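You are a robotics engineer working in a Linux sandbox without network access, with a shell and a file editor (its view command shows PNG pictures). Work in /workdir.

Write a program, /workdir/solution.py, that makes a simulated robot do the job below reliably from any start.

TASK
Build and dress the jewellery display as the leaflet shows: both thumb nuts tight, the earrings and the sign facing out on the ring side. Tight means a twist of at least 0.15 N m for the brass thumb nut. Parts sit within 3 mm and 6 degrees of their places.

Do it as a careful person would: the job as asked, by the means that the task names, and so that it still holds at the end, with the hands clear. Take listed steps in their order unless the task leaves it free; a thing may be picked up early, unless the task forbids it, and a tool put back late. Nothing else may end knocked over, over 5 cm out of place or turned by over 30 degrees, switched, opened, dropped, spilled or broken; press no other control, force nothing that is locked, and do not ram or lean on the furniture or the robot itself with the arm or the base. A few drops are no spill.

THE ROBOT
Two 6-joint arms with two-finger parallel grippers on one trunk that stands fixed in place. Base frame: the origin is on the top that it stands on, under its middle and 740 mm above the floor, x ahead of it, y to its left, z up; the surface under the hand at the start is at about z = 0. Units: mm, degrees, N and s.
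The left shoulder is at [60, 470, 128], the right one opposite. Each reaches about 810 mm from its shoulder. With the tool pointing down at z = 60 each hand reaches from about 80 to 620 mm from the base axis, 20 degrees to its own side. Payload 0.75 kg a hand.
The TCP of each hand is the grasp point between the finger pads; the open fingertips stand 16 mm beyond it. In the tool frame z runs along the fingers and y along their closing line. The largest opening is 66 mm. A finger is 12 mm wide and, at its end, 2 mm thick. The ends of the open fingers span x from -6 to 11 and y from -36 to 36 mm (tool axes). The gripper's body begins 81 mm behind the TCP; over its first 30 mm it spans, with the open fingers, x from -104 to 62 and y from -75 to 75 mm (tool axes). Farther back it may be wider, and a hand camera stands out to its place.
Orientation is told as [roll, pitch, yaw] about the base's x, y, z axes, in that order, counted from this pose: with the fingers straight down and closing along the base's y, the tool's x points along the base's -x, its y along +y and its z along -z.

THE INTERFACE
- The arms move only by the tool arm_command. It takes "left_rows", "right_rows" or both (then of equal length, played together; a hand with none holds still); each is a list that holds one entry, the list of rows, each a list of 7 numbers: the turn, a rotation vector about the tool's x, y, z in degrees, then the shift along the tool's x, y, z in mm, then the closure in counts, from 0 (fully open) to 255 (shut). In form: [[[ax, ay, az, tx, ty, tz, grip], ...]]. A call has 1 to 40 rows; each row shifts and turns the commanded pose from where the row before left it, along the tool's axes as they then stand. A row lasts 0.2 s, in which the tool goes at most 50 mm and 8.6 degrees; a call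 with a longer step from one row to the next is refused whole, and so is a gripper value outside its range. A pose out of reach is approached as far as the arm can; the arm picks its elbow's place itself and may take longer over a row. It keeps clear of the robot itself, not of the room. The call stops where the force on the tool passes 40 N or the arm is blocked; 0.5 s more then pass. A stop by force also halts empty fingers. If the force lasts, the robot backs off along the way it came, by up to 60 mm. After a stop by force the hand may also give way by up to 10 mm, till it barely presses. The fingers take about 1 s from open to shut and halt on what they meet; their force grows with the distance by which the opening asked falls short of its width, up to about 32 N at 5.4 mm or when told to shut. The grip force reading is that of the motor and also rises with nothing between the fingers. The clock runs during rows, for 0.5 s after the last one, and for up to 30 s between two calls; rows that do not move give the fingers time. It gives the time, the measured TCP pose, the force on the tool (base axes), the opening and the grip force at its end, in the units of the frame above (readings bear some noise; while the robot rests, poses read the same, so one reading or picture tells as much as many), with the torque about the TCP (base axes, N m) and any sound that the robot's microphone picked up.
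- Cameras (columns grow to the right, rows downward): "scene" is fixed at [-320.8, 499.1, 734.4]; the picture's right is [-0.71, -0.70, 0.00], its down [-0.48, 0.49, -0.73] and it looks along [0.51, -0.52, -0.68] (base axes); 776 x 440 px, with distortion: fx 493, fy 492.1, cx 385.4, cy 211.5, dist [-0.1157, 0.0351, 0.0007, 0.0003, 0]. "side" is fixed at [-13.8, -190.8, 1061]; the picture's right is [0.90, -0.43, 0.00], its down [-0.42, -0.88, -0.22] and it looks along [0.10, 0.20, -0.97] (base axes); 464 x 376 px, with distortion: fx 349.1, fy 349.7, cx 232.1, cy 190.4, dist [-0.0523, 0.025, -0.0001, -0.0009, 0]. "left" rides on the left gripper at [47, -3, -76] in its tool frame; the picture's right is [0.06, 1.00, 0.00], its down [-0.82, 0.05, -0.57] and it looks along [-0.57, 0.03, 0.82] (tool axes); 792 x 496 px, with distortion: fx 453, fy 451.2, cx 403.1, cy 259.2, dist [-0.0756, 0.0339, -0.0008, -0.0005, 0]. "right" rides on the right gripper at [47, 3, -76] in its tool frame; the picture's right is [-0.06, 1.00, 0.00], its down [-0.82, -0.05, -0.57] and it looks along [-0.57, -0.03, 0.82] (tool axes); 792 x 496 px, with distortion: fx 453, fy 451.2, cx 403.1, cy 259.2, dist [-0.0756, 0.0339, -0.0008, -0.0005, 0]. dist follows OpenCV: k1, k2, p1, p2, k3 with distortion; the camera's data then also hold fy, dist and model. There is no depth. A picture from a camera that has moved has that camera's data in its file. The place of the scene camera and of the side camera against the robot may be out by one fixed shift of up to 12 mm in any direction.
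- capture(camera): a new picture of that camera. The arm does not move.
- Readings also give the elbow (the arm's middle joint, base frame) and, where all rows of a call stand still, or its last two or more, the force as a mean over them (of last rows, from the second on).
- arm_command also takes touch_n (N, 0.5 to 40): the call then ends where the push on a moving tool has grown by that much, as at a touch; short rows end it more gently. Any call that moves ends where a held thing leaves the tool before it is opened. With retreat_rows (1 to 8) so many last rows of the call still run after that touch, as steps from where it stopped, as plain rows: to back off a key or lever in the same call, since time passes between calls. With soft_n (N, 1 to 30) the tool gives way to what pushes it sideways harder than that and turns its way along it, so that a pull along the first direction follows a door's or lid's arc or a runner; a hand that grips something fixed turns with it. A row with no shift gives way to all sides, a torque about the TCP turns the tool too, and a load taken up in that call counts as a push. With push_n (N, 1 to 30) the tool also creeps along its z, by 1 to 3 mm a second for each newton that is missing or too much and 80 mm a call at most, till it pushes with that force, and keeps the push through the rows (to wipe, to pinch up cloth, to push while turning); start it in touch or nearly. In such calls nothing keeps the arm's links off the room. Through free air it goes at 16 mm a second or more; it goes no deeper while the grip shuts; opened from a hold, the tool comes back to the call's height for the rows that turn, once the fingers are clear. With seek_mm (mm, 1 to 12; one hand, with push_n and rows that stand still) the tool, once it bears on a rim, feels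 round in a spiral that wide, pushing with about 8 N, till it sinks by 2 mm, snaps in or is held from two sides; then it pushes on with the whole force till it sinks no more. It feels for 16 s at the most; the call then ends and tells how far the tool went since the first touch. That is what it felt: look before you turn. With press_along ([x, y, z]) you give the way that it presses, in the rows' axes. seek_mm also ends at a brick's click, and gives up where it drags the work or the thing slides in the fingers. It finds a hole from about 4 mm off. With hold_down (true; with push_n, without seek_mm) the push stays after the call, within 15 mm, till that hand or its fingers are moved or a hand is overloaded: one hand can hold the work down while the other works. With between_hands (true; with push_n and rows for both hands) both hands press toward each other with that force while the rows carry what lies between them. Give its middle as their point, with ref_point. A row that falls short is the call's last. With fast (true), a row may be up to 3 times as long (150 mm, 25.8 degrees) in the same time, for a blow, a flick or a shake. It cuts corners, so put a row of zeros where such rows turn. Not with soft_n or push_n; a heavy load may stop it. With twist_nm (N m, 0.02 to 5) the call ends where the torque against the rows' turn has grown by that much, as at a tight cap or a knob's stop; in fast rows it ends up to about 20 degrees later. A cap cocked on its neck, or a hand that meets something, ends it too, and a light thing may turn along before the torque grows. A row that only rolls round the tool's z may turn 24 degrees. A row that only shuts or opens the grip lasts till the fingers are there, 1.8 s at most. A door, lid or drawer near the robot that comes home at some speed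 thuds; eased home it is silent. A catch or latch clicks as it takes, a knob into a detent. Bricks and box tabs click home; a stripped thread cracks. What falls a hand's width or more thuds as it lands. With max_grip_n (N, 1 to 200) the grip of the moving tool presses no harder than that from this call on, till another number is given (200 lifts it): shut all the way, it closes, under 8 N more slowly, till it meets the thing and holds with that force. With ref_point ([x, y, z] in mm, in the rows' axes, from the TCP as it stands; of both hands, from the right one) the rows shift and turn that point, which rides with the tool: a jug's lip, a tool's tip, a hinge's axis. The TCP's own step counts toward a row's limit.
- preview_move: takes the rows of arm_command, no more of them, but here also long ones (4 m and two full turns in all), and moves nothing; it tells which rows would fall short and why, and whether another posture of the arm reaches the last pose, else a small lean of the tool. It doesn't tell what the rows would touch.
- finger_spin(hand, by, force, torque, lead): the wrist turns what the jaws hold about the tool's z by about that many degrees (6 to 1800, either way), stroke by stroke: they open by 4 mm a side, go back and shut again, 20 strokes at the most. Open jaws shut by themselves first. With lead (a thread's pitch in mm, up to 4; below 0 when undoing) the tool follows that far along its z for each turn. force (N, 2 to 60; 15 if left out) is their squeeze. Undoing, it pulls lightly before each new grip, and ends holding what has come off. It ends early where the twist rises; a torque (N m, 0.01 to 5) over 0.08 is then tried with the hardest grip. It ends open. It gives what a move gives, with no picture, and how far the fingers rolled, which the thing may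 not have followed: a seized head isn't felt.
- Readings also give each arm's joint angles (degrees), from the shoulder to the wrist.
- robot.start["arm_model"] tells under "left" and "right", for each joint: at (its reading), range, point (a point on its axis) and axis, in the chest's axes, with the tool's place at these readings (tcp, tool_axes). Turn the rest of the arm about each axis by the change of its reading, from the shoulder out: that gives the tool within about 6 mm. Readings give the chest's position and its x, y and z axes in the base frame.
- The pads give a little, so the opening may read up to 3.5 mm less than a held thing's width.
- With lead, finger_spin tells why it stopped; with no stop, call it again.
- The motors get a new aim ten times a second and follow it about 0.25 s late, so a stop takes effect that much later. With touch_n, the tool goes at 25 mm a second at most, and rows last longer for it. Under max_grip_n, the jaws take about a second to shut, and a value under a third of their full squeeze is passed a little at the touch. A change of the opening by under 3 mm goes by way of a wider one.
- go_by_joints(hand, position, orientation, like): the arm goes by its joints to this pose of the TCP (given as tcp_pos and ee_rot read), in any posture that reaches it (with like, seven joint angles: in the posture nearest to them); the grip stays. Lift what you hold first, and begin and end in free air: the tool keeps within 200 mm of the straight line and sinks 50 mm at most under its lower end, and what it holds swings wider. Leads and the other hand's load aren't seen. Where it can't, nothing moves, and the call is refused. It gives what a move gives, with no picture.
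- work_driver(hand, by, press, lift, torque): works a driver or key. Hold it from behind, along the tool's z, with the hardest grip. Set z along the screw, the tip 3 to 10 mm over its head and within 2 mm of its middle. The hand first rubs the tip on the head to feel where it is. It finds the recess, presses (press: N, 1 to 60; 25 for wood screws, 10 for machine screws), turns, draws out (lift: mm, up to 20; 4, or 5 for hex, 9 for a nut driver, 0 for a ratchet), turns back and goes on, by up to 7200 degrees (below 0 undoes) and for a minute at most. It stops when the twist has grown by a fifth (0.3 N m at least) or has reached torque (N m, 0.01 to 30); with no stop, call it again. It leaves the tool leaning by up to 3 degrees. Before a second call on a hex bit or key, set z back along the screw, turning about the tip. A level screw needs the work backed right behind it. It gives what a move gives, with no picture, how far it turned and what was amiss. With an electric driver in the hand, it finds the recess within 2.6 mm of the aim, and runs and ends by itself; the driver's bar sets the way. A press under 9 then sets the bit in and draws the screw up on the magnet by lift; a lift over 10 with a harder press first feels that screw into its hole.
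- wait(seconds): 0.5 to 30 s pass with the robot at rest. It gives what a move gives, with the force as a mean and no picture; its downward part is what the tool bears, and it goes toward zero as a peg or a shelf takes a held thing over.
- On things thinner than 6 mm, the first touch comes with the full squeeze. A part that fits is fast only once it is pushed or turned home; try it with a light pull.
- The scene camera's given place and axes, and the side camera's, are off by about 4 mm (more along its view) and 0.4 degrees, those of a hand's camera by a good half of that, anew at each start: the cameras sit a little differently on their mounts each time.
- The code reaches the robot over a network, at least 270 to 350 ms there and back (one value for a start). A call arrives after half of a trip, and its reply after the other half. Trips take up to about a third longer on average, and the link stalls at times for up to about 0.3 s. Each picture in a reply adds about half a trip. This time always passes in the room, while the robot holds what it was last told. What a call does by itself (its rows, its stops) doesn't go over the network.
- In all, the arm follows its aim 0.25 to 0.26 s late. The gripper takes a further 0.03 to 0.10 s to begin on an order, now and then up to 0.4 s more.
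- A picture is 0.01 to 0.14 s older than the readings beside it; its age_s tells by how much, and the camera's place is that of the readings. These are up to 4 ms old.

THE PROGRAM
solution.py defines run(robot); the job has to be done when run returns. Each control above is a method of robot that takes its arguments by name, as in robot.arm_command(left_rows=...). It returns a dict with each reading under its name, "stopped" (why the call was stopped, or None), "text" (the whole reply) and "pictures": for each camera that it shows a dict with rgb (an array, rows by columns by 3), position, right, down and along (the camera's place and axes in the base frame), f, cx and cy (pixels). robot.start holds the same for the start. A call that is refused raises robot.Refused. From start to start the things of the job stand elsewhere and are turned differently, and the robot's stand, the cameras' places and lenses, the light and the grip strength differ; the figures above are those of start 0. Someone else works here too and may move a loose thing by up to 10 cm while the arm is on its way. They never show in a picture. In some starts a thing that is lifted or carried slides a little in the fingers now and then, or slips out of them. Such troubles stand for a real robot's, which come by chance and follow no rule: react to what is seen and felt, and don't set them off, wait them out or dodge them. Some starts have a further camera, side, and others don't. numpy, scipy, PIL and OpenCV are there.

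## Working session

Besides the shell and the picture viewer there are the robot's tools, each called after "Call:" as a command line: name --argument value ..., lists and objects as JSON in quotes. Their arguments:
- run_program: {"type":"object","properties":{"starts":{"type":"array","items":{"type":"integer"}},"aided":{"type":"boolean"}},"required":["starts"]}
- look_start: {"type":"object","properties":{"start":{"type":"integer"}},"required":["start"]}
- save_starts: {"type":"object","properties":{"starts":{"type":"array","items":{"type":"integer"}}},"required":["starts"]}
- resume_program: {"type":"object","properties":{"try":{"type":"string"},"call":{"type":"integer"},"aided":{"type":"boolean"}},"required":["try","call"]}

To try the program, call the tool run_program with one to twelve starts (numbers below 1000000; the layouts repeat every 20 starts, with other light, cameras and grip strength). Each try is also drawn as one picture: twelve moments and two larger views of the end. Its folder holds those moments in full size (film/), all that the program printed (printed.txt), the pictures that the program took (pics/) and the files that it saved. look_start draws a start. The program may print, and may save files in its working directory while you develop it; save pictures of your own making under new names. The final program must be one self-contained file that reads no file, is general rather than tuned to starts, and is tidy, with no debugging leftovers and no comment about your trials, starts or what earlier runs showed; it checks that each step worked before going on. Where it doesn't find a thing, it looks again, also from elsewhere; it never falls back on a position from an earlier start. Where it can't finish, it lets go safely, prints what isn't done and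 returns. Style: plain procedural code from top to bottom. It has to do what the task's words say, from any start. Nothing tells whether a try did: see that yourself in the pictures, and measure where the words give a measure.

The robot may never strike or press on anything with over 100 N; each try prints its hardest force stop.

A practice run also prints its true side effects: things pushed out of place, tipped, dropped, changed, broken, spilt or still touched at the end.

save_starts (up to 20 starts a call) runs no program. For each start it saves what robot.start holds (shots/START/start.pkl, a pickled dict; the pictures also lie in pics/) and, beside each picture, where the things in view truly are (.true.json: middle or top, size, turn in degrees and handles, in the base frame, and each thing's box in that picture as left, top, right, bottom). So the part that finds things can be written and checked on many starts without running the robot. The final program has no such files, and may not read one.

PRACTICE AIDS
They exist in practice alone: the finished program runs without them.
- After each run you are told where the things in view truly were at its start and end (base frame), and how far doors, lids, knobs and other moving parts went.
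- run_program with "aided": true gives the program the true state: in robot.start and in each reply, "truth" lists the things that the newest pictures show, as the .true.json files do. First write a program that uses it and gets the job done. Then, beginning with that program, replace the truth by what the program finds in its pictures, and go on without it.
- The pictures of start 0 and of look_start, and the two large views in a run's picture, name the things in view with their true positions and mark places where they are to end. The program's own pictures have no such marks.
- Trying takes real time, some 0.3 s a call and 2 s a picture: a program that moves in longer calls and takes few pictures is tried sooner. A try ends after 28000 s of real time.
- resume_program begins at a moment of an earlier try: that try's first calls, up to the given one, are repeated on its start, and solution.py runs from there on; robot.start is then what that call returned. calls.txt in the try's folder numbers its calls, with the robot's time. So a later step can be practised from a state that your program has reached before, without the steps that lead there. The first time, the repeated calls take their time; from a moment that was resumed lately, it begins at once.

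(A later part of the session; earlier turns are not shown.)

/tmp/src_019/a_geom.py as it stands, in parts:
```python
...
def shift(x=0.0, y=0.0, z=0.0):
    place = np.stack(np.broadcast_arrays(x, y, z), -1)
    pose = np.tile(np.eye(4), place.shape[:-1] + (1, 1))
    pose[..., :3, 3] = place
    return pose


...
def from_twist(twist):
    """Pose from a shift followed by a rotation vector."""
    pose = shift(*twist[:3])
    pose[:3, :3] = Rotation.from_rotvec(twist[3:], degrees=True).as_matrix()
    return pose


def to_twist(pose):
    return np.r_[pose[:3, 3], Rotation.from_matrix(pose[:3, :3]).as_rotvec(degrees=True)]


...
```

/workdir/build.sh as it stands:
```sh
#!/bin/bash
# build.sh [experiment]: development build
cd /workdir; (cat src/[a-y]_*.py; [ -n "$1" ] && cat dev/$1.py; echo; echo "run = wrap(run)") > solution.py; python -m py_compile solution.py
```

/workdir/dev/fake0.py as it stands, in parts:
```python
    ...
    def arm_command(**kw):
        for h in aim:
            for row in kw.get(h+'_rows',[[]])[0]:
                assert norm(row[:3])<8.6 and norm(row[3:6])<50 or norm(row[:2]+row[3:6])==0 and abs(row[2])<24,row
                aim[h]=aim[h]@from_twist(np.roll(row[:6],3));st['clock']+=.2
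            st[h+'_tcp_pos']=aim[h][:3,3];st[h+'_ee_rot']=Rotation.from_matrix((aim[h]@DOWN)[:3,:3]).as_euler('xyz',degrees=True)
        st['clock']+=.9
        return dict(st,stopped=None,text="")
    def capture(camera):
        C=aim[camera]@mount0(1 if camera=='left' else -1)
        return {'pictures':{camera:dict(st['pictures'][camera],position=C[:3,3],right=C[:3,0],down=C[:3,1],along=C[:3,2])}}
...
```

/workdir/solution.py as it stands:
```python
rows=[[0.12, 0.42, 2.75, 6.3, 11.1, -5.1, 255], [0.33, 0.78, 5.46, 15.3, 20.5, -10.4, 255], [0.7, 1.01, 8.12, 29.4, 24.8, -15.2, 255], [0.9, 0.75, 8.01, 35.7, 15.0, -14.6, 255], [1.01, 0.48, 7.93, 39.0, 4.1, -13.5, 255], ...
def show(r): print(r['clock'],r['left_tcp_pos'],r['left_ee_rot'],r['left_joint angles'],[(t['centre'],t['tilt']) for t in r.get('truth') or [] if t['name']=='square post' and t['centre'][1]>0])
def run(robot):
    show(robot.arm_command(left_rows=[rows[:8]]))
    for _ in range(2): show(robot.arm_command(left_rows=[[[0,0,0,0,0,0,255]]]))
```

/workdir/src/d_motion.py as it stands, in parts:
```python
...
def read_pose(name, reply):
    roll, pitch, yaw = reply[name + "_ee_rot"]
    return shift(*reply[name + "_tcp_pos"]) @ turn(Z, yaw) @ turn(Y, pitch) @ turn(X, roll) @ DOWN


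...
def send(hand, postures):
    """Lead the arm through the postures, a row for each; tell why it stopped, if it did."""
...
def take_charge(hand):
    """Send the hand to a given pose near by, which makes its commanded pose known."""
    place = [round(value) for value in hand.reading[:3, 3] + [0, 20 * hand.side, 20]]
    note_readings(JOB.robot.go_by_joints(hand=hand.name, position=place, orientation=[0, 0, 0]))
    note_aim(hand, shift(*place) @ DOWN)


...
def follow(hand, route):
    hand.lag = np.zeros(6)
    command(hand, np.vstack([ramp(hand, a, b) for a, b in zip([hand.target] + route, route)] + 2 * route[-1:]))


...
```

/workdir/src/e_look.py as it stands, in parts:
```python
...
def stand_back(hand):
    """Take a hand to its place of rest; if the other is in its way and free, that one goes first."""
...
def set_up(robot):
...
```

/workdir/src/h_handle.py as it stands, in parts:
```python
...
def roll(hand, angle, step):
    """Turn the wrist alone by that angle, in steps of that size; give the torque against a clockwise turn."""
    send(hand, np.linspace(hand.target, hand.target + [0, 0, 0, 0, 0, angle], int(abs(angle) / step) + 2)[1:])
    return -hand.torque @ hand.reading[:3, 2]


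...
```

Call:
resume_program --try "025_start1011" --call 208 --aided true

```text
start 1011: the program ran to its end; ended at 535 s after 3 calls; force stops 0; side effects: show cone is still touched; picture: runs/027_start1011/film.png
truly, at the start (base frame, mm): display base middle [406.0, -1.0, 13.0], turned 107.0 degrees; square post middle [427.0, 181.0, 60.0], turned -73.0 degrees; square post middle [429.0, -197.0, 60.0], turned -129.0 degrees; slotted shelf middle [222.0, -44.0, 8.0], turned 103.0 degrees; ring cone middle [332.0, 376.0, 27.0], turned 29.0 degrees; jade ring middle [307.0, 455.0, 5.0], turned -138.0 degrees; ring cone middle [209.0, 124.0, 27.0], turned -140.0 degrees; amber ring middle [262.0, 132.0, 5.0], turned 12.0 degrees; ring cone middle [141.0, 107.0, 27.0], turned -73.0 degrees; amethyst ring middle [480.0, 201.0, 5.0], turned -146.0 degrees; turquoise earring card middle [194.0, -346.0, 41.0], turned -86.0 degrees; carnelian earring card middle [258.0, -256.0, 41.0], turned -86.0 degrees; lapis earring card middle [188.0, -261.0, 41.0], turned -86.0 degrees; small sign middle [263.0, -341.0, 31.0], turned -86.0 degrees; brass thumb nut middle [376.0, 297.0, 8.0], turned 101.0 degrees; brass thumb nut middle [360.0, -269.0, 8.0], turned -60.0 degrees
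truly, at the end (base frame, mm): display base middle [406.0, -1.0, 13.0], turned 107.0 degrees; square post middle [409.0, 242.0, 10.0], turned 106.0 degrees; square post middle [429.0, -197.0, 60.0], turned -129.0 degrees; slotted shelf middle [222.0, -44.0, 8.0], turned 103.0 degrees; ring cone middle [457.0, 244.0, 120.0], turned 41.0 degrees; jade ring middle [307.0, 455.0, 5.0], turned -138.0 degrees; ring cone middle [209.0, 124.0, 27.0], turned -140.0 degrees; amber ring middle [262.0, 132.0, 5.0], turned 12.0 degrees; ring cone middle [467.0, -87.0, 46.0], turned -81.0 degrees; amethyst ring middle [480.0, 201.0, 5.0], turned -146.0 degrees; turquoise earring card middle [194.0, -346.0, 41.0], turned -86.0 degrees; carnelian earring card middle [258.0, -256.0, 41.0], turned -86.0 degrees; lapis earring card middle [188.0, -261.0, 41.0], turned -86.0 degrees; small sign middle [263.0, -341.0, 31.0], turned -86.0 degrees; brass thumb nut middle [376.0, 297.0, 8.0], turned 101.0 degrees; brass thumb nut middle [360.0, -269.0, 8.0], turned -60.0 degrees
532.4 [462.2, 245.6, 124.7] [8.0, -6.1, -116.9] [26.6, 16.6, 0.0, 88.3, 6.5, 67.2, -92.0] [([409.0, 242.0, 10.0], 90)]
533.5 [455.5, 247.5, 118.2] [6.7, -6.4, -117.1] [26.6, 16.5, 0.0, 89.7, 6.9, 67.4, -92.5] [([409.0, 242.0, 10.0], 90)]
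534.6 [457.3, 247.0, 120.5] [7.0, -6.4, -117.1] [26.5, 16.4, 0.0, 89.3, 6.9, 67.4, -92.5] [([409.0, 242.0, 10.0], 90)]
```

```bash
cd /workdir; cat > dev/x31.py <<'E'

def run(robot):
    set_up(robot)
    h = JOB.hands[0]
    for hand in JOB.hands: take_charge(hand)
    stand_back(JOB.hands[1])
    for name, a, d in (("waist", [-40, 10, 55, 0, 85, 0], [4, 0, 0, 0, 0, 0]), ("shoulder", [-20, 10, 55, 0, 85, 0], [0, -4, 0, 0, 0, 0]),
                       ("elbow", [-20, 0, 50, 0, 85, 0], [0, 0, 5, 0, 0, 0]), ("both", [-50, 25, 36, 0, 73, 0], [3.6, -5.7, 8.3, 0, 0, 0])):
        a, d = np.array(a, float), np.array(d)
        out = []
        for k in range(7):
            follow(h, [a]); send(h, np.array([a] * 4))
            send(h, np.array([a + d * i for i in range(1, 7)] + [a + 6 * d] * k))
            out.append(h.joints - a - 6 * d)
        print(name, np.array(out)[:, [0, 1, 2, 4]].T.round(1).tolist())
E
./build.sh x31
```

```text
(no output)
```

Call:
run_program --starts '[1011]' --aided true

```text
start 1011: the program ran to its end; ended at 209 s after 87 calls; force stops 0; side effects: none; picture: runs/028_start1011/film.png
truly, at the start (base frame, mm): display base middle [406.0, -1.0, 13.0], turned 107.0 degrees; square post middle [427.0, 181.0, 60.0], turned -73.0 degrees; square post middle [429.0, -197.0, 60.0], turned -129.0 degrees; slotted shelf middle [222.0, -44.0, 8.0], turned 103.0 degrees; ring cone middle [332.0, 376.0, 27.0], turned 29.0 degrees; jade ring middle [307.0, 455.0, 5.0], turned -138.0 degrees; ring cone middle [209.0, 124.0, 27.0], turned -140.0 degrees; amber ring middle [262.0, 132.0, 5.0], turned 12.0 degrees; ring cone middle [141.0, 107.0, 27.0], turned -73.0 degrees; amethyst ring middle [480.0, 201.0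, 5.0], turned -146.0 degrees; turquoise earring card middle [194.0, -346.0, 41.0], turned -86.0 degrees; carnelian earring card middle [258.0, -256.0, 41.0], turned -86.0 degrees; lapis earring card middle [188.0, -261.0, 41.0], turned -86.0 degrees; small sign middle [263.0, -341.0, 31.0], turned -86.0 degrees; brass thumb nut middle [376.0, 297.0, 8.0], turned 101.0 degrees; brass thumb nut middle [360.0, -269.0, 8.0], turned -60.0 degrees
truly, at the end (base frame, mm): display base middle [406.0, -1.0, 13.0], turned 107.0 degrees; square post middle [427.0, 181.0, 60.0], turned -73.0 degrees; square post middle [429.0, -197.0, 60.0], turned -129.0 degrees; slotted shelf middle [222.0, -44.0, 8.0], turned 103.0 degrees; ring cone middle [332.0, 376.0, 27.0], turned 29.0 degrees; jade ring middle [307.0, 455.0, 5.0], turned -138.0 degrees; ring cone middle [209.0, 124.0, 27.0], turned -140.0 degrees; amber ring middle [262.0, 132.0, 5.0], turned 12.0 degrees; ring cone middle [141.0, 107.0, 27.0], turned -73.0 degrees; amethyst ring middle [480.0, 201.0, 5.0], turned -146.0 degrees; turquoise earring card middle [194.0, -346.0, 41.0], turned -86.0 degrees; carnelian earring card middle [258.0, -256.0, 41.0], turned -86.0 degrees; lapis earring card middle [188.0, -261.0, 41.0], turned -86.0 degrees; small sign middle [263.0, -341.0, 31.0], turned -86.0 degrees; brass thumb nut middle [376.0, 297.0, 8.0], turned 101.0 degrees; brass thumb nut middle [360.0, -269.0, 8.0], turned -60.0 degrees
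waist [[0.3, -0.4, -0.0, -0.2, -0.0, -0.3, -0.2], [-0.1, -0.2, -0.3, -0.4, -0.4, -0.4, -0.4], [0.0, -0.4, 0.6, 0.6, -0.0, 0.2, 0.2], [-0.0, 0.4, -0.5, -0.2, -0.2, -0.0, -0.3]]
shoulder [[0.1, -0.1, -0.4, 0.6, 0.7, -0.6, 0.1], [0.0, -0.8, 0.1, 0.1, 0.4, -0.4, 0.6], [0.0, 1.2, -0.1, -0.1, -0.7, 0.6, -0.8], [-0.2, -0.5, 0.0, -0.0, 0.3, -0.0, 0.2]]
elbow [[0.4, 0.1, 0.3, 0.1, 0.1, 0.1, 0.1], [-0.9, -0.6, -0.5, -0.7, -0.4, -0.4, -0.3], [-0.2, -0.6, -0.6, -0.4, -0.4, -0.7, -0.8], [-0.2, 0.1, -0.0, 0.1, -0.0, 0.0, 0.1]]
both [[-0.2, -0.8, -0.1, -0.1, 0.0, 0.0, 0.0], [0.1, 0.1, 0.4, 0.2, -0.6, -0.3, 0.4], [-0.9, -0.2, -0.7, -0.8, 0.2, 0.1, -0.4], [0.0, -0.3, -0.0, 0.2, 0.1, -0.1, -0.3]]
```

```bash
cd /workdir; python - <<'E'
rows=open('dev/rows209.txt').read()
open('solution.py','w').write('''rows=%s
def show(r): print(r['clock'],r['left_tcp_pos'],r['left_ee_rot'],r['left_joint angles'],[(t['centre'],t['tilt']) for t in r.get('truth') or [] if t['name']=='square post' and t['centre'][1]>0],[l for l in r['text'].split('\\n') if not l.startswith(('left','right','chest','clock'))])
def run(robot):
    show(robot.arm_command(left_rows=[rows[:2]]))
    show(robot.arm_command(left_rows=[rows[2:8]]))
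    for _ in range(1): show(robot.arm_command(left_rows=[[[0,0,0,0,0,0,255]]]))
'''%rows)
E
```

```text
(no output)
```

Call:
resume_program --try "025_start1011" --call 208 --aided true

```text
start 1011: the program ran to its end; ended at 535 s after 3 calls; force stops 0; side effects: show cone is still touched; picture: runs/029_start1011/film.png
truly, at the start (base frame, mm): display base middle [406.0, -1.0, 13.0], turned 107.0 degrees; square post middle [427.0, 181.0, 60.0], turned -73.0 degrees; square post middle [429.0, -197.0, 60.0], turned -129.0 degrees; slotted shelf middle [222.0, -44.0, 8.0], turned 103.0 degrees; ring cone middle [332.0, 376.0, 27.0], turned 29.0 degrees; jade ring middle [307.0, 455.0, 5.0], turned -138.0 degrees; ring cone middle [209.0, 124.0, 27.0], turned -140.0 degrees; amber ring middle [262.0, 132.0, 5.0], turned 12.0 degrees; ring cone middle [141.0, 107.0, 27.0], turned -73.0 degrees; amethyst ring middle [480.0, 201.0, 5.0], turned -146.0 degrees; turquoise earring card middle [194.0, -346.0, 41.0], turned -86.0 degrees; carnelian earring card middle [258.0, -256.0, 41.0], turned -86.0 degrees; lapis earring card middle [188.0, -261.0, 41.0], turned -86.0 degrees; small sign middle [263.0, -341.0, 31.0], turned -86.0 degrees; brass thumb nut middle [376.0, 297.0, 8.0], turned 101.0 degrees; brass thumb nut middle [360.0, -269.0, 8.0], turned -60.0 degrees
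truly, at the end (base frame, mm): display base middle [406.0, -1.0, 13.0], turned 107.0 degrees; square post middle [410.0, 255.0, 10.0], turned -86.0 degrees; square post middle [429.0, -197.0, 60.0], turned -129.0 degrees; slotted shelf middle [222.0, -44.0, 8.0], turned 103.0 degrees; ring cone middle [455.0, 243.0, 119.0], turned 41.0 degrees; jade ring middle [307.0, 455.0, 5.0], turned -138.0 degrees; ring cone middle [209.0, 124.0, 27.0], turned -140.0 degrees; amber ring middle [262.0, 132.0, 5.0], turned 12.0 degrees; ring cone middle [467.0, -87.0, 46.0], turned -81.0 degrees; amethyst ring middle [480.0, 201.0, 5.0], turned -146.0 degrees; turquoise earring card middle [194.0, -346.0, 41.0], turned -86.0 degrees; carnelian earring card middle [258.0, -256.0, 41.0], turned -86.0 degrees; lapis earring card middle [188.0, -261.0, 41.0], turned -86.0 degrees; small sign middle [263.0, -341.0, 31.0], turned -86.0 degrees; brass thumb nut middle [376.0, 297.0, 8.0], turned 101.0 degrees; brass thumb nut middle [360.0, -269.0, 8.0], turned -60.0 degrees
531.2 [481.4, 5.9, 87.6] [5.8, -13.7, -69.1] [47.9, 53.6, 0.0, 32.1, -0.5, 79.6, -20.5] [([427.0, 181.0, 60.0], 0)] []
533.4 [458.9, 244.5, 121.6] [6.9, -6.1, -116.8] [26.8, 16.9, 0.0, 88.3, 6.5, 68.0, -91.7] [([410.0, 255.0, 10.0], 90)] []
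534.5 [455.7, 245.4, 119.6] [6.6, -6.3, -116.9] [26.8, 16.6, 0.0, 89.2, 6.8, 67.7, -92.0] [([410.0, 255.0, 10.0], 90)] []
```

```bash
cd /workdir; python - <<'E'
rows=open('dev/rows209.txt').read()
open('dev/x32.py','w').write('''
rows=%s
def run(robot):
    def go(steps):
        for k in range(0,len(steps),40):
            r=robot.arm_command(left_rows=[[[*map(float,np.roll(to_twist(s),3)),255] for s in steps[k:k+40]]])
        return r
    def where(r,n): return [(t['centre'],t['tilt'],t['yaw']) for t in r['truth'] if t['name']==n and t['centre'][1]>0 and t['centre'][0]>380]
    S=[from_twist(np.roll(r[:6],3)) for r in rows]
    slow=lambda S,n:[from_twist(to_twist(s)/n) for s in S for _ in range(n)]
    r=go(S[:2]);R=read_pose('left',r)[:3,:3];off=0
    r=go(slow(S[2:6],3)+slow(S[6:7],3)[:1]);print('abreast',r['left_tcp_pos'],where(r,'ring cone'),where(r,'square post'))
    robot.capture(camera='left');robot.capture(camera='scene')
    go([inv(s) for s in (slow(S[2:6],3)+slow(S[6:7],3)[:1])[::-1]])
    for o,n in ((0,2),(20,1),(15,1),(10,1),(5,1),(0,1)):
        go([shift(*(R.T@[o-off,0,0]))]);off=o
        r=go(slow(S[2:9],n));print(o,n,r['left_tcp_pos'],where(r,'square post'),'reach' in r['text'])
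        if where(r,'square post')[0][1]>5: break
        go([inv(s) for s in slow(slow(S[2:9],n),3)[::-1]])
'''%rows)
E
./build.sh x32; sed -i 's/^run = wrap(run)//' solution.py
```

```text
(no output)
```

Call:
resume_program --try "025_start1011" --call 208 --aided true

```text
start 1011: the program ran to its end; ended at 584 s after 20 calls; force stops 0; side effects: show cone is still touched; picture: runs/030_start1011/film.png
truly, at the start (base frame, mm): display base middle [406.0, -1.0, 13.0], turned 107.0 degrees; square post middle [427.0, 181.0, 60.0], turned -73.0 degrees; square post middle [429.0, -197.0, 60.0], turned -129.0 degrees; slotted shelf middle [222.0, -44.0, 8.0], turned 103.0 degrees; ring cone middle [332.0, 376.0, 27.0], turned 29.0 degrees; jade ring middle [307.0, 455.0, 5.0], turned -138.0 degrees; ring cone middle [209.0, 124.0, 27.0], turned -140.0 degrees; amber ring middle [262.0, 132.0, 5.0], turned 12.0 degrees; ring cone middle [141.0, 107.0, 27.0], turned -73.0 degrees; amethyst ring middle [480.0, 201.0, 5.0], turned -146.0 degrees; turquoise earring card middle [194.0, -346.0, 41.0], turned -86.0 degrees; carnelian earring card middle [258.0, -256.0, 41.0], turned -86.0 degrees; lapis earring card middle [188.0, -261.0, 41.0], turned -86.0 degrees; small sign middle [263.0, -341.0, 31.0], turned -86.0 degrees; brass thumb nut middle [376.0, 297.0, 8.0], turned 101.0 degrees; brass thumb nut middle [360.0, -269.0, 8.0], turned -60.0 degrees
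truly, at the end (base frame, mm): display base middle [406.0, -1.0, 13.0], turned 107.0 degrees; square post middle [410.0, 239.0, 10.0], turned -74.0 degrees; square post middle [429.0, -197.0, 60.0], turned -129.0 degrees; slotted shelf middle [222.0, -44.0, 8.0], turned 103.0 degrees; ring cone middle [412.0, 265.0, 118.0], turned 37.0 degrees; jade ring middle [307.0, 455.0, 5.0], turned -138.0 degrees; ring cone middle [209.0, 124.0, 27.0], turned -140.0 degrees; amber ring middle [262.0, 132.0, 5.0], turned 12.0 degrees; ring cone middle [467.0, -87.0, 46.0], turned -81.0 degrees; amethyst ring middle [480.0, 201.0, 5.0], turned -146.0 degrees; turquoise earring card middle [194.0, -346.0, 41.0], turned -86.0 degrees; carnelian earring card middle [258.0, -256.0, 41.0], turned -86.0 degrees; lapis earring card middle [188.0, -261.0, 41.0], turned -86.0 degrees; small sign middle [263.0, -341.0, 31.0], turned -86.0 degrees; brass thumb nut middle [376.0, 297.0, 8.0], turned 101.0 degrees; brass thumb nut middle [360.0, -269.0, 8.0], turned -60.0 degrees
abreast [490.8, 179.5, 120.4] [([488.0, 177.0, 121.0], 10, 54.0)] [([427.0, 181.0, 60.0], 0, -73.0)]
0 2 [455.7, 270.7, 125.2] [([427.0, 181.0, 60.0], 0, -73.0)] False
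20 1 [459.2, 270.2, 120.0] [([427.0, 181.0, 60.0], 0, -73.0)] False
15 1 [446.5, 269.5, 119.8] [([427.0, 181.0, 60.0], 0, -73.0)] False
10 1 [430.3, 268.1, 119.1] [([427.0, 181.0, 60.0], 0, -73.0)] False
5 1 [411.7, 266.7, 118.2] [([410.0, 239.0, 10.0], 90, -74.0)] False
```

```bash
cd /workdir; python - <<'E'
rows=open('dev/rows209.txt').read()
open('solution.py','w').write('''rows=%s
def show(r): print(r['clock'],r['left_tcp_pos'],r['left_ee_rot'],r['left_joint angles'],[(t['centre'],t['tilt']) for t in r.get('truth') or [] if t['name']=='square post' and t['centre'][1]>0])
def run(robot):
    show(robot.arm_command(left_rows=[rows[:2]]))
    robot.wait(seconds=10)
    show(robot.arm_command(left_rows=[rows[2:9]]))
    for _ in range(1): show(robot.arm_command(left_rows=[[[0,0,0,0,0,0,255]]]))
'''%rows)
print(rows[:700])
E
grep -A6 -E 'def (to|from)_twist' src/a_geom.py
```

```text
[[0.12, 0.42, 2.75, 6.3, 11.1, -5.1, 255], [0.33, 0.78, 5.46, 15.3, 20.5, -10.4, 255], [0.7, 1.01, 8.12, 29.4, 24.8, -15.2, 255], [0.9, 0.75, 8.01, 35.7, 15.0, -14.6, 255], [1.01, 0.48, 7.93, 39.0, 4.1, -13.5, 255], [1.06, 0.17, 7.83, 39.2, -7.4, -11.9, 255], [1.01, -0.1, 7.75, 36.1, -18.1, -10.0, 255], [0.91, -0.36, 7.67, 30.3, -27.6, -7.7, 255], [0.52, -0.36, 5.06, 15.3, -23.1, -3.6, 255], [0.23, -0.21, 2.53, 5.9, -12.6, -1.4, 255], [1.21, -0.63, 0.12, 5.0, -11.5, 4.8, 255], [2.33, -1.43, 0.2, 8.7, -23.5, 9.6, 255], [3.18, -2.54, 0.2, 9.4, -35.6, 14.2, 255], [2.77, -2.98, 0.12, 5.4, -35.4, 14.7, 255], [1.59, -2.2, 0.05, 1.4, -23.3, 10.2, 255], [0.72, -1.17, 0.01, 0.0, -11.4, 5.2, 255], [-0
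def from_twist(twist):
    """Pose from a shift followed by a rotation vector."""
    pose = shift(*twist[:3])
    pose[:3, :3] = Rotation.from_rotvec(twist[3:], degrees=True).as_matrix()
    return pose


def to_twist(pose):
    return np.r_[pose[:3, 3], Rotation.from_matrix(pose[:3, :3]).as_rotvec(degrees=True)]


def carry(pose, points):
    """Points (n x 3) moved by a pose, or by each of a stack of poses."""
    return np.asarray(points, float) @ np.swapaxes(pose[..., :3, :3], -1, -2) + pose[..., None, :3, 3]
```

Call:
resume_program --try "025_start1011" --call 208 --aided true

```text
start 1011: the program ran to its end; ended at 546 s after 4 calls; force stops 0; side effects: show cone is still touched; picture: runs/031_start1011/film.png
truly, at the start (base frame, mm): display base middle [406.0, -1.0, 13.0], turned 107.0 degrees; square post middle [427.0, 181.0, 60.0], turned -73.0 degrees; square post middle [429.0, -197.0, 60.0], turned -129.0 degrees; slotted shelf middle [222.0, -44.0, 8.0], turned 103.0 degrees; ring cone middle [332.0, 376.0, 27.0], turned 29.0 degrees; jade ring middle [307.0, 455.0, 5.0], turned -138.0 degrees; ring cone middle [209.0, 124.0, 27.0], turned -140.0 degrees; amber ring middle [262.0, 132.0, 5.0], turned 12.0 degrees; ring cone middle [141.0, 107.0, 27.0], turned -73.0 degrees; amethyst ring middle [480.0, 201.0, 5.0], turned -146.0 degrees; turquoise earring card middle [194.0, -346.0, 41.0], turned -86.0 degrees; carnelian earring card middle [258.0, -256.0, 41.0], turned -86.0 degrees; lapis earring card middle [188.0, -261.0, 41.0], turned -86.0 degrees; small sign middle [263.0, -341.0, 31.0], turned -86.0 degrees; brass thumb nut middle [376.0, 297.0, 8.0], turned 101.0 degrees; brass thumb nut middle [360.0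, -269.0, 8.0], turned -60.0 degrees
truly, at the end (base frame, mm): display base middle [406.0, -1.0, 13.0], turned 107.0 degrees; square post middle [427.0, 181.0, 60.0], turned -73.0 degrees; square post middle [429.0, -197.0, 60.0], turned -129.0 degrees; slotted shelf middle [222.0, -44.0, 8.0], turned 103.0 degrees; ring cone middle [445.0, 267.0, 123.0], turned 37.0 degrees; jade ring middle [307.0, 455.0, 5.0], turned -138.0 degrees; ring cone middle [209.0, 124.0, 27.0], turned -140.0 degrees; amber ring middle [262.0, 132.0, 5.0], turned 12.0 degrees; ring cone middle [467.0, -87.0, 46.0], turned -81.0 degrees; amethyst ring middle [480.0, 201.0, 5.0], turned -146.0 degrees; turquoise earring card middle [194.0, -346.0, 41.0], turned -86.0 degrees; carnelian earring card middle [258.0, -256.0, 41.0], turned -86.0 degrees; lapis earring card middle [188.0, -261.0, 41.0], turned -86.0 degrees; small sign middle [263.0, -341.0, 31.0], turned -86.0 degrees; brass thumb nut middle [376.0, 297.0, 8.0], turned 101.0 degrees; brass thumb nut middle [360.0, -269.0, 8.0], turned -60.0 degrees
531.2 [481.4, 5.9, 87.6] [5.8, -13.7, -69.1] [47.9, 53.6, 0.0, 32.1, -0.5, 79.6, -20.5] [([427.0, 181.0, 60.0], 0)]
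544.5 [445.8, 268.9, 123.4] [7.4, -5.9, -121.9] [24.4, 12.7, 0.0, 94.2, 7.3, 66.6, -99.6] [([427.0, 181.0, 60.0], 0)]
545.7 [445.4, 268.8, 123.4] [7.3, -6.0, -122.0] [24.4, 12.7, 0.0, 94.2, 7.4, 66.7, -99.8] [([427.0, 181.0, 60.0], 0)]
```

```bash
cd /workdir; python - <<'E'
s=open('solution.py').read().split('def run')[0]
open('solution.py','w').write(s+'''def run(robot):
    for r in rows[:2]: r[5]-=25
    show(robot.arm_command(left_rows=[rows[:2]]))
    show(robot.arm_command(left_rows=[rows[2:8]]))
    for _ in range(1): show(robot.arm_command(left_rows=[[[0,0,0,0,0,0,255]]]))
''')
E
```

```text
(no output)
```

Call:
resume_program --try "025_start1011" --call 208 --aided true

```text
start 1011: the program ran to its end; ended at 535 s after 3 calls; force stops 0; side effects: show cone is still touched; picture: runs/032_start1011/film.png
truly, at the start (base frame, mm): display base middle [406.0, -1.0, 13.0], turned 107.0 degrees; square post middle [427.0, 181.0, 60.0], turned -73.0 degrees; square post middle [429.0, -197.0, 60.0], turned -129.0 degrees; slotted shelf middle [222.0, -44.0, 8.0], turned 103.0 degrees; ring cone middle [332.0, 376.0, 27.0], turned 29.0 degrees; jade ring middle [307.0, 455.0, 5.0], turned -138.0 degrees; ring cone middle [209.0, 124.0, 27.0], turned -140.0 degrees; amber ring middle [262.0, 132.0, 5.0], turned 12.0 degrees; ring cone middle [141.0, 107.0, 27.0], turned -73.0 degrees; amethyst ring middle [480.0, 201.0, 5.0], turned -146.0 degrees; turquoise earring card middle [194.0, -346.0, 41.0], turned -86.0 degrees; carnelian earring card middle [258.0, -256.0, 41.0], turned -86.0 degrees; lapis earring card middle [188.0, -261.0, 41.0], turned -86.0 degrees; small sign middle [263.0, -341.0, 31.0], turned -86.0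 degrees; brass thumb nut middle [376.0, 297.0, 8.0], turned 101.0 degrees; brass thumb nut middle [360.0, -269.0, 8.0], turned -60.0 degrees
truly, at the end (base frame, mm): display base middle [406.0, -1.0, 13.0], turned 107.0 degrees; square post middle [427.0, 181.0, 60.0], turned -73.0 degrees; square post middle [429.0, -197.0, 60.0], turned -129.0 degrees; slotted shelf middle [222.0, -44.0, 8.0], turned 103.0 degrees; ring cone middle [446.0, 253.0, 167.0], turned 41.0 degrees; jade ring middle [307.0, 455.0, 5.0], turned -138.0 degrees; ring cone middle [209.0, 124.0, 27.0], turned -140.0 degrees; amber ring middle [262.0, 132.0, 5.0], turned 12.0 degrees; ring cone middle [467.0, -87.0, 46.0], turned -81.0 degrees; amethyst ring middle [480.0, 201.0, 5.0], turned -146.0 degrees; turquoise earring card middle [194.0, -346.0, 41.0], turned -86.0 degrees; carnelian earring card middle [258.0, -256.0, 41.0], turned -86.0 degrees; lapis earring card middle [188.0, -261.0, 41.0], turned -86.0 degrees; small sign middle [263.0, -341.0, 31.0], turned -86.0 degrees; brass thumb nut middle [376.0, 297.0, 8.0], turned 101.0 degrees; brass thumb nut middle [360.0, -269.0, 8.0], turned -60.0 degrees
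531.2 [472.4, 14.3, 137.1] [5.8, -13.7, -69.1] [48.1, 50.3, 0.0, 28.9, -0.6, 86.0, -20.4] [([427.0, 181.0, 60.0], 0)]
533.4 [449.8, 254.5, 170.2] [6.9, -6.1, -116.5] [26.2, 12.6, 0.0, 85.1, 6.3, 75.4, -91.1] [([427.0, 181.0, 60.0], 0)]
534.5 [447.1, 255.6, 167.7] [6.4, -6.2, -116.6] [26.2, 12.5, 0.0, 85.8, 6.3, 75.4, -91.3] [([427.0, 181.0, 60.0], 0)]
```

```bash
cd /workdir; python - <<'E'
s=open('solution.py').read().split('def run')[0]
open('solution.py','w').write(s+'''def run(robot):
    def caps(n): print([[round(v,1) for v in robot.capture(camera='left')['pictures']['left']['position']] for _ in range(n)])
    show(robot.arm_command(left_rows=[rows[:2]]))
    show(robot.arm_command(left_rows=[rows[2:6]]))
    caps(5)
    show(robot.arm_command(left_rows=[[[0,0,0,0,0,0,255]]]))
''')
E
```

```text
(no output)
```

Call:
resume_program --try "025_start1011" --call 208 --aided true

```text
start 1011: the program ran to its end; ended at 537 s after 8 calls; force stops 0; side effects: show cone is still touched; picture: runs/033_start1011/film.png
truly, at the start (base frame, mm): display base middle [406.0, -1.0, 13.0], turned 107.0 degrees; square post middle [427.0, 181.0, 60.0], turned -73.0 degrees; square post middle [429.0, -197.0, 60.0], turned -129.0 degrees; slotted shelf middle [222.0, -44.0, 8.0], turned 103.0 degrees; ring cone middle [332.0, 376.0, 27.0], turned 29.0 degrees; jade ring middle [307.0, 455.0, 5.0], turned -138.0 degrees; ring cone middle [209.0, 124.0, 27.0], turned -140.0 degrees; amber ring middle [262.0, 132.0, 5.0], turned 12.0 degrees; ring cone middle [141.0, 107.0, 27.0], turned -73.0 degrees; amethyst ring middle [480.0, 201.0, 5.0], turned -146.0 degrees; turquoise earring card middle [194.0, -346.0, 41.0], turned -86.0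 degrees; carnelian earring card middle [258.0, -256.0, 41.0], turned -86.0 degrees; lapis earring card middle [188.0, -261.0, 41.0], turned -86.0 degrees; small sign middle [263.0, -341.0, 31.0], turned -86.0 degrees; brass thumb nut middle [376.0, 297.0, 8.0], turned 101.0 degrees; brass thumb nut middle [360.0, -269.0, 8.0], turned -60.0 degrees
truly, at the end (base frame, mm): display base middle [406.0, -1.0, 13.0], turned 107.0 degrees; square post middle [413.0, 255.0, 10.0], turned 179.0 degrees; square post middle [429.0, -197.0, 60.0], turned -129.0 degrees; slotted shelf middle [222.0, -44.0, 8.0], turned 103.0 degrees; ring cone middle [484.0, 167.0, 115.0], turned 56.0 degrees; jade ring middle [307.0, 455.0, 5.0], turned -138.0 degrees; ring cone middle [209.0, 124.0, 27.0], turned -140.0 degrees; amber ring middle [262.0, 132.0, 5.0], turned 12.0 degrees; ring cone middle [467.0, -87.0, 46.0], turned -81.0 degrees; amethyst ring middle [480.0, 201.0, 5.0], turned -146.0 degrees; turquoise earring card middle [194.0, -346.0, 41.0], turned -86.0 degrees; carnelian earring card middle [258.0, -256.0, 41.0], turned -86.0 degrees; lapis earring card middle [188.0, -261.0, 41.0], turned -86.0 degrees; small sign middle [263.0, -341.0, 31.0], turned -86.0 degrees; brass thumb nut middle [376.0, 297.0, 8.0], turned 101.0 degrees; brass thumb nut middle [360.0, -269.0, 8.0], turned -60.0 degrees
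531.2 [481.4, 5.9, 87.6] [5.8, -13.7, -69.1] [47.9, 53.6, 0.0, 32.1, -0.5, 79.6, -20.5] [([427.0, 181.0, 60.0], 0)]
533.0 [489.0, 168.1, 115.6] [6.9, -7.4, -100.9] [33.6, 28.8, 0.0, 70.7, 4.3, 71.3, -68.0] [([412.0, 229.0, 43.0], 54)]
[[np.float64(485.2), np.float64(227.4), np.float64(180.5)], [np.float64(485.2), np.float64(227.4), np.float64(180.6)], [np.float64(486.2), np.float64(227.1), np.float64(182.4)], [np.float64(486.2), np.float64(227.0), np.float64(182.7)], [np.float64(486.4), np.float64(227.0), np.float64(182.9)]]
537.0 [487.0, 169.1, 114.5] [6.6, -7.4, -101.1] [33.6, 28.6, 0.0, 71.3, 4.4, 71.3, -68.3] [([413.0, 255.0, 10.0], 90)]
```

```bash
cd /workdir; python - <<'E'
s=open('solution.py').read().split('def run')[0]
open('solution.py','w').write(s+'''import numpy as np
from scipy.spatial.transform import Rotation as R
def half(r):
    M=R.from_rotvec(np.array(r[:3])/2,degrees=True).as_matrix()
    return [*map(float,np.array(r[:3])/2),*map(float,np.linalg.solve(np.eye(3)+M,r[3:6])),255]
def run(robot):
    show(robot.arm_command(left_rows=[[half(r) for r in rows[:8] for _ in (0,1)]]))
    show(robot.arm_command(left_rows=[[[0,0,0,0,0,0,255]]]))
''')
E
```

```text
(no output)
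```

Call:
resume_program --try "025_start1011" --call 208 --aided true

```text
start 1011: the program ran to its end; ended at 535 s after 2 calls; force stops 0; side effects: show cone is still touched; picture: runs/034_start1011/film.png
truly, at the start (base frame, mm): display base middle [406.0, -1.0, 13.0], turned 107.0 degrees; square post middle [427.0, 181.0, 60.0], turned -73.0 degrees; square post middle [429.0, -197.0, 60.0], turned -129.0 degrees; slotted shelf middle [222.0, -44.0, 8.0], turned 103.0 degrees; ring cone middle [332.0, 376.0, 27.0], turned 29.0 degrees; jade ring middle [307.0, 455.0, 5.0], turned -138.0 degrees; ring cone middle [209.0, 124.0, 27.0], turned -140.0 degrees; amber ring middle [262.0, 132.0, 5.0], turned 12.0 degrees; ring cone middle [141.0, 107.0, 27.0], turned -73.0 degrees; amethyst ring middle [480.0, 201.0, 5.0], turned -146.0 degrees; turquoise earring card middle [194.0, -346.0, 41.0], turned -86.0 degrees; carnelian earring card middle [258.0, -256.0, 41.0], turned -86.0 degrees; lapis earring card middle [188.0, -261.0, 41.0], turned -86.0 degrees; small sign middle [263.0, -341.0, 31.0], turned -86.0 degrees; brass thumb nut middle [376.0, 297.0, 8.0], turned 101.0 degrees; brass thumb nut middle [360.0, -269.0, 8.0], turned -60.0 degrees
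truly, at the end (base frame, mm): display base middle [406.0, -1.0, 13.0], turned 107.0 degrees; square post middle [409.0, 244.0, 10.0], turned 104.0 degrees; square post middle [429.0, -197.0, 60.0], turned -129.0 degrees; slotted shelf middle [222.0, -44.0, 8.0], turned 103.0 degrees; ring cone middle [454.0, 244.0, 119.0], turned 42.0 degrees; jade ring middle [307.0, 455.0, 5.0], turned -138.0 degrees; ring cone middle [209.0, 124.0, 27.0], turned -140.0 degrees; amber ring middle [262.0, 132.0, 5.0], turned 12.0 degrees; ring cone middle [467.0, -87.0, 46.0], turned -81.0 degrees; amethyst ring middle [480.0, 201.0, 5.0], turned -146.0 degrees; turquoise earring card middle [194.0, -346.0, 41.0], turned -86.0 degrees; carnelian earring card middle [258.0, -256.0, 41.0], turned -86.0 degrees; lapis earring card middle [188.0, -261.0, 41.0], turned -86.0 degrees; small sign middle [263.0, -341.0, 31.0], turned -86.0 degrees; brass thumb nut middle [376.0, 297.0, 8.0], turned 101.0 degrees; brass thumb nut middle [360.0, -269.0, 8.0], turned -60.0 degrees
534.1 [453.5, 247.6, 117.5] [6.6, -6.2, -116.6] [26.8, 16.2, 0.0, 90.2, 6.6, 67.1, -91.7] [([409.0, 244.0, 10.0], 90)]
535.2 [454.5, 246.7, 118.8] [6.8, -6.2, -116.8] [26.8, 16.2, 0.0, 89.9, 6.6, 67.1, -91.9] [([409.0, 244.0, 10.0], 90)]
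```

```bash
cd /workdir; ls runs/030_start1011/pics | tail -5; python - <<'E'
import cv2,glob,numpy as np
F=sorted(glob.glob('/workdir/runs/030_start1011/pics/*.png'))
a=cv2.imread([f for f in F if 'left' in f][-1]);b=cv2.imread([f for f in F if 'scene' in f][-1])
b=cv2.resize(b[20:268,150:500],None,fx=2,fy=2,interpolation=cv2.INTER_CUBIC)
cv2.imwrite('/workdir/v/a.png',np.hstack([a,b]))
E
```

```text
251_left.json
251_left.png
252_scene.json
252_scene.png
```

View /workdir/v/a.png

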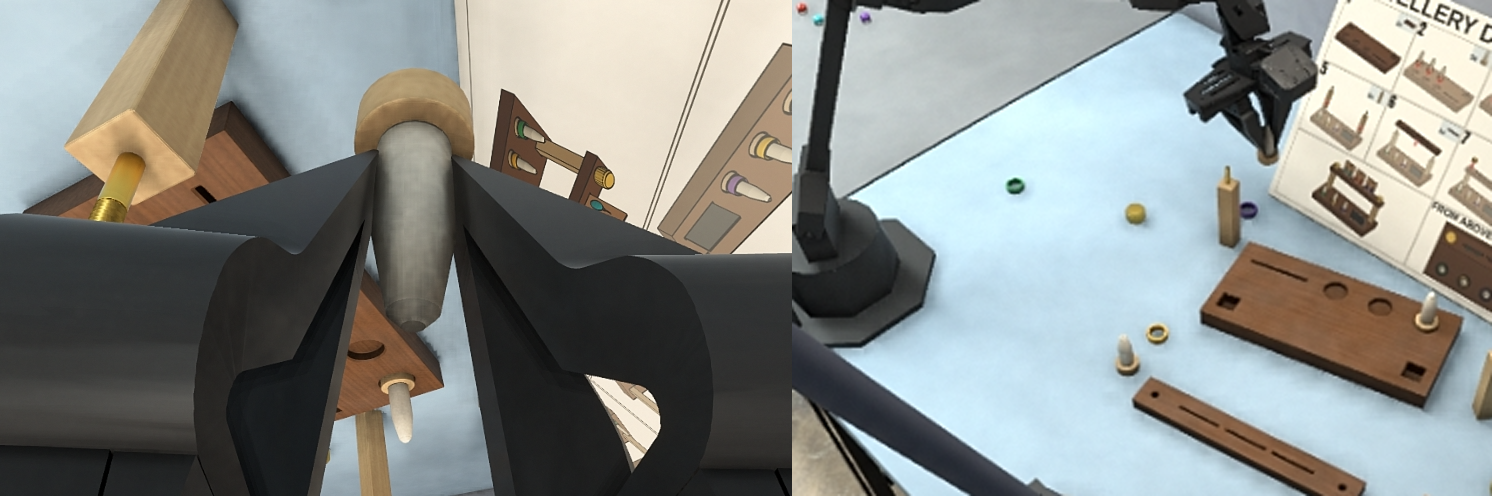

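```bash
cd /workdir; python - <<'E'
s=open('solution.py').read().split('def run')[0]
open('solution.py','w').write(s+'''
def back(r):
    M=R.from_rotvec(np.array(r[:3]),degrees=True).as_matrix()
    return [*map(float,-np.array(r[:3])),*map(float,-M.T@r[3:6]),255]
def run(robot):
    robot.arm_command(left_rows=[rows[:2]])
    robot.wait(seconds=10)
    for k in range(14):
        r=robot.arm_command(left_rows=[rows[2:8]])
        p=[(t['centre'],t['tilt']) for t in r['truth'] if t['name']=='square post' and t['centre'][1]>0][0]
        print(r['left_tcp_pos'],p[1],end='; ')
        if p[1]: break
        robot.arm_command(left_rows=[[back(r) for r in rows[2:8][::-1]]])
''')
E
```

```text
(no output)
```

Call:
resume_program --try "025_start1011" --call 208 --aided true

```text
start 1011: the program ran to its end; ended at 603 s after 30 calls; force stops 0; side effects: show cone is still touched; show cone does not stay where it was left; picture: runs/035_start1011/film.png
truly, at the start (base frame, mm): display base middle [406.0, -1.0, 13.0], turned 107.0 degrees; square post middle [427.0, 181.0, 60.0], turned -73.0 degrees; square post middle [429.0, -197.0, 60.0], turned -129.0 degrees; slotted shelf middle [222.0, -44.0, 8.0], turned 103.0 degrees; ring cone middle [332.0, 376.0, 27.0], turned 29.0 degrees; jade ring middle [307.0, 455.0, 5.0], turned -138.0 degrees; ring cone middle [209.0, 124.0, 27.0], turned -140.0 degrees; amber ring middle [262.0, 132.0, 5.0], turned 12.0 degrees; ring cone middle [141.0, 107.0, 27.0], turned -73.0 degrees; amethyst ring middle [480.0, 201.0, 5.0], turned -146.0 degrees; turquoise earring card middle [194.0, -346.0, 41.0], turned -86.0 degrees; carnelian earring card middle [258.0, -256.0, 41.0], turned -86.0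 degrees; lapis earring card middle [188.0, -261.0, 41.0], turned -86.0 degrees; small sign middle [263.0, -341.0, 31.0], turned -86.0 degrees; brass thumb nut middle [376.0, 297.0, 8.0], turned 101.0 degrees; brass thumb nut middle [360.0, -269.0, 8.0], turned -60.0 degrees
truly, at the end (base frame, mm): display base middle [406.0, -1.0, 13.0], turned 107.0 degrees; square post middle [427.0, 181.0, 60.0], turned -73.0 degrees; square post middle [429.0, -197.0, 60.0], turned -129.0 degrees; slotted shelf middle [222.0, -44.0, 8.0], turned 103.0 degrees; ring cone middle [474.0, 7.0, 111.0], turned 85.0 degrees; jade ring middle [307.0, 455.0, 5.0], turned -138.0 degrees; ring cone middle [209.0, 124.0, 27.0], turned -140.0 degrees; amber ring middle [262.0, 132.0, 5.0], turned 12.0 degrees; ring cone middle [467.0, -87.0, 46.0], turned -81.0 degrees; amethyst ring middle [480.0, 201.0, 5.0], turned -146.0 degrees; turquoise earring card middle [194.0, -346.0, 41.0], turned -86.0 degrees; carnelian earring card middle [258.0, -256.0, 41.0], turned -86.0 degrees; lapis earring card middle [188.0, -261.0, 41.0], turned -86.0 degrees; small sign middle [263.0, -341.0, 31.0], turned -86.0 degrees; brass thumb nut middle [376.0, 297.0, 8.0], turned 101.0 degrees; brass thumb nut middle [360.0, -269.0, 8.0], turned -60.0 degrees
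[460.7, 243.8, 123.1] 0; [458.8, 244.0, 122.7] 0; [460.9, 244.2, 123.5] 0; [458.7, 244.5, 122.5] 0; [458.8, 247.2, 121.4] 0; [460.6, 245.3, 122.4] 0; [459.6, 245.0, 123.4] 0; [460.7, 244.6, 119.7] 0; [460.4, 243.5, 125.0] 0; [460.9, 248.3, 122.7] 0; [461.5, 247.2, 124.0] 0; [460.0, 245.1, 124.2] 0; [462.6, 246.3, 122.9] 0; [461.8, 244.7, 123.1] 0;
```

```bash
cd /workdir; python - <<'E'
s=open('solution.py').read().split('def run')[0]
open('solution.py','w').write(s+'''
def run(robot):
    def still(n):
        for _ in range(n):
            r=robot.wait(seconds=0.5);print(r['left_tcp_pos'][::2],end=' ')
        print()
    still(5)
    robot.arm_command(left_rows=[rows[:2]])
    still(5)
    for k in range(3):
        r=robot.arm_command(left_rows=[rows[2:8]])
        r=robot.arm_command(left_rows=[[back(r) for r in rows[2:8][::-1]]]);print(r['left_tcp_pos'][::2],end=' ')
        still(7)
''')
E
```

```text
(no output)
```

Call:
resume_program --try "025_start1011" --call 208 --aided true

```text
start 1011: the program ran to its end; ended at 588 s after 38 calls; force stops 0; side effects: show cone is still touched; picture: runs/036_start1011/film.png
truly, at the start (base frame, mm): display base middle [406.0, -1.0, 13.0], turned 107.0 degrees; square post middle [427.0, 181.0, 60.0], turned -73.0 degrees; square post middle [429.0, -197.0, 60.0], turned -129.0 degrees; slotted shelf middle [222.0, -44.0, 8.0], turned 103.0 degrees; ring cone middle [332.0, 376.0, 27.0], turned 29.0 degrees; jade ring middle [307.0, 455.0, 5.0], turned -138.0 degrees; ring cone middle [209.0, 124.0, 27.0], turned -140.0 degrees; amber ring middle [262.0, 132.0, 5.0], turned 12.0 degrees; ring cone middle [141.0, 107.0, 27.0], turned -73.0 degrees; amethyst ring middle [480.0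, 201.0, 5.0], turned -146.0 degrees; turquoise earring card middle [194.0, -346.0, 41.0], turned -86.0 degrees; carnelian earring card middle [258.0, -256.0, 41.0], turned -86.0 degrees; lapis earring card middle [188.0, -261.0, 41.0], turned -86.0 degrees; small sign middle [263.0, -341.0, 31.0], turned -86.0 degrees; brass thumb nut middle [376.0, 297.0, 8.0], turned 101.0 degrees; brass thumb nut middle [360.0, -269.0, 8.0], turned -60.0 degrees
truly, at the end (base frame, mm): display base middle [406.0, -1.0, 13.0], turned 107.0 degrees; square post middle [427.0, 181.0, 60.0], turned -73.0 degrees; square post middle [429.0, -197.0, 60.0], turned -129.0 degrees; slotted shelf middle [222.0, -44.0, 8.0], turned 103.0 degrees; ring cone middle [470.0, 7.0, 100.0], turned 86.0 degrees; jade ring middle [307.0, 455.0, 5.0], turned -138.0 degrees; ring cone middle [209.0, 124.0, 27.0], turned -140.0 degrees; amber ring middle [262.0, 132.0, 5.0], turned 12.0 degrees; ring cone middle [467.0, -87.0, 46.0], turned -81.0 degrees; amethyst ring middle [480.0, 201.0, 5.0], turned -146.0 degrees; turquoise earring card middle [194.0, -346.0, 41.0], turned -86.0 degrees; carnelian earring card middle [258.0, -256.0, 41.0], turned -86.0 degrees; lapis earring card middle [188.0, -261.0, 41.0], turned -86.0 degrees; small sign middle [263.0, -341.0, 31.0], turned -86.0 degrees; brass thumb nut middle [376.0, 297.0, 8.0], turned 101.0 degrees; brass thumb nut middle [360.0, -269.0, 8.0], turned -60.0 degrees
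[463.6, 85.0] [463.7, 84.6] [463.7, 84.3] [463.7, 84.1] [463.7, 84.1] 
[479.2, 93.7] [480.3, 96.2] [480.4, 96.3] [480.4, 96.3] [480.4, 96.3] 
[478.2, 96.1] [480.6, 101.4] [480.5, 100.9] [480.5, 100.2] [480.5, 99.8] [480.5, 99.6] [480.4, 99.3] [480.4, 99.1] 
[476.1, 94.5] [478.3, 98.1] [478.3, 97.7] [478.6, 97.3] [478.5, 96.9] [478.3, 96.4] [478.3, 96.0] [478.3, 95.9] 
[476.2, 99.4] [477.9, 101.4] [477.9, 101.0] [477.9, 100.7] [477.9, 100.4] [477.7, 100.3] [477.7, 100.0] [477.7, 99.8]
```

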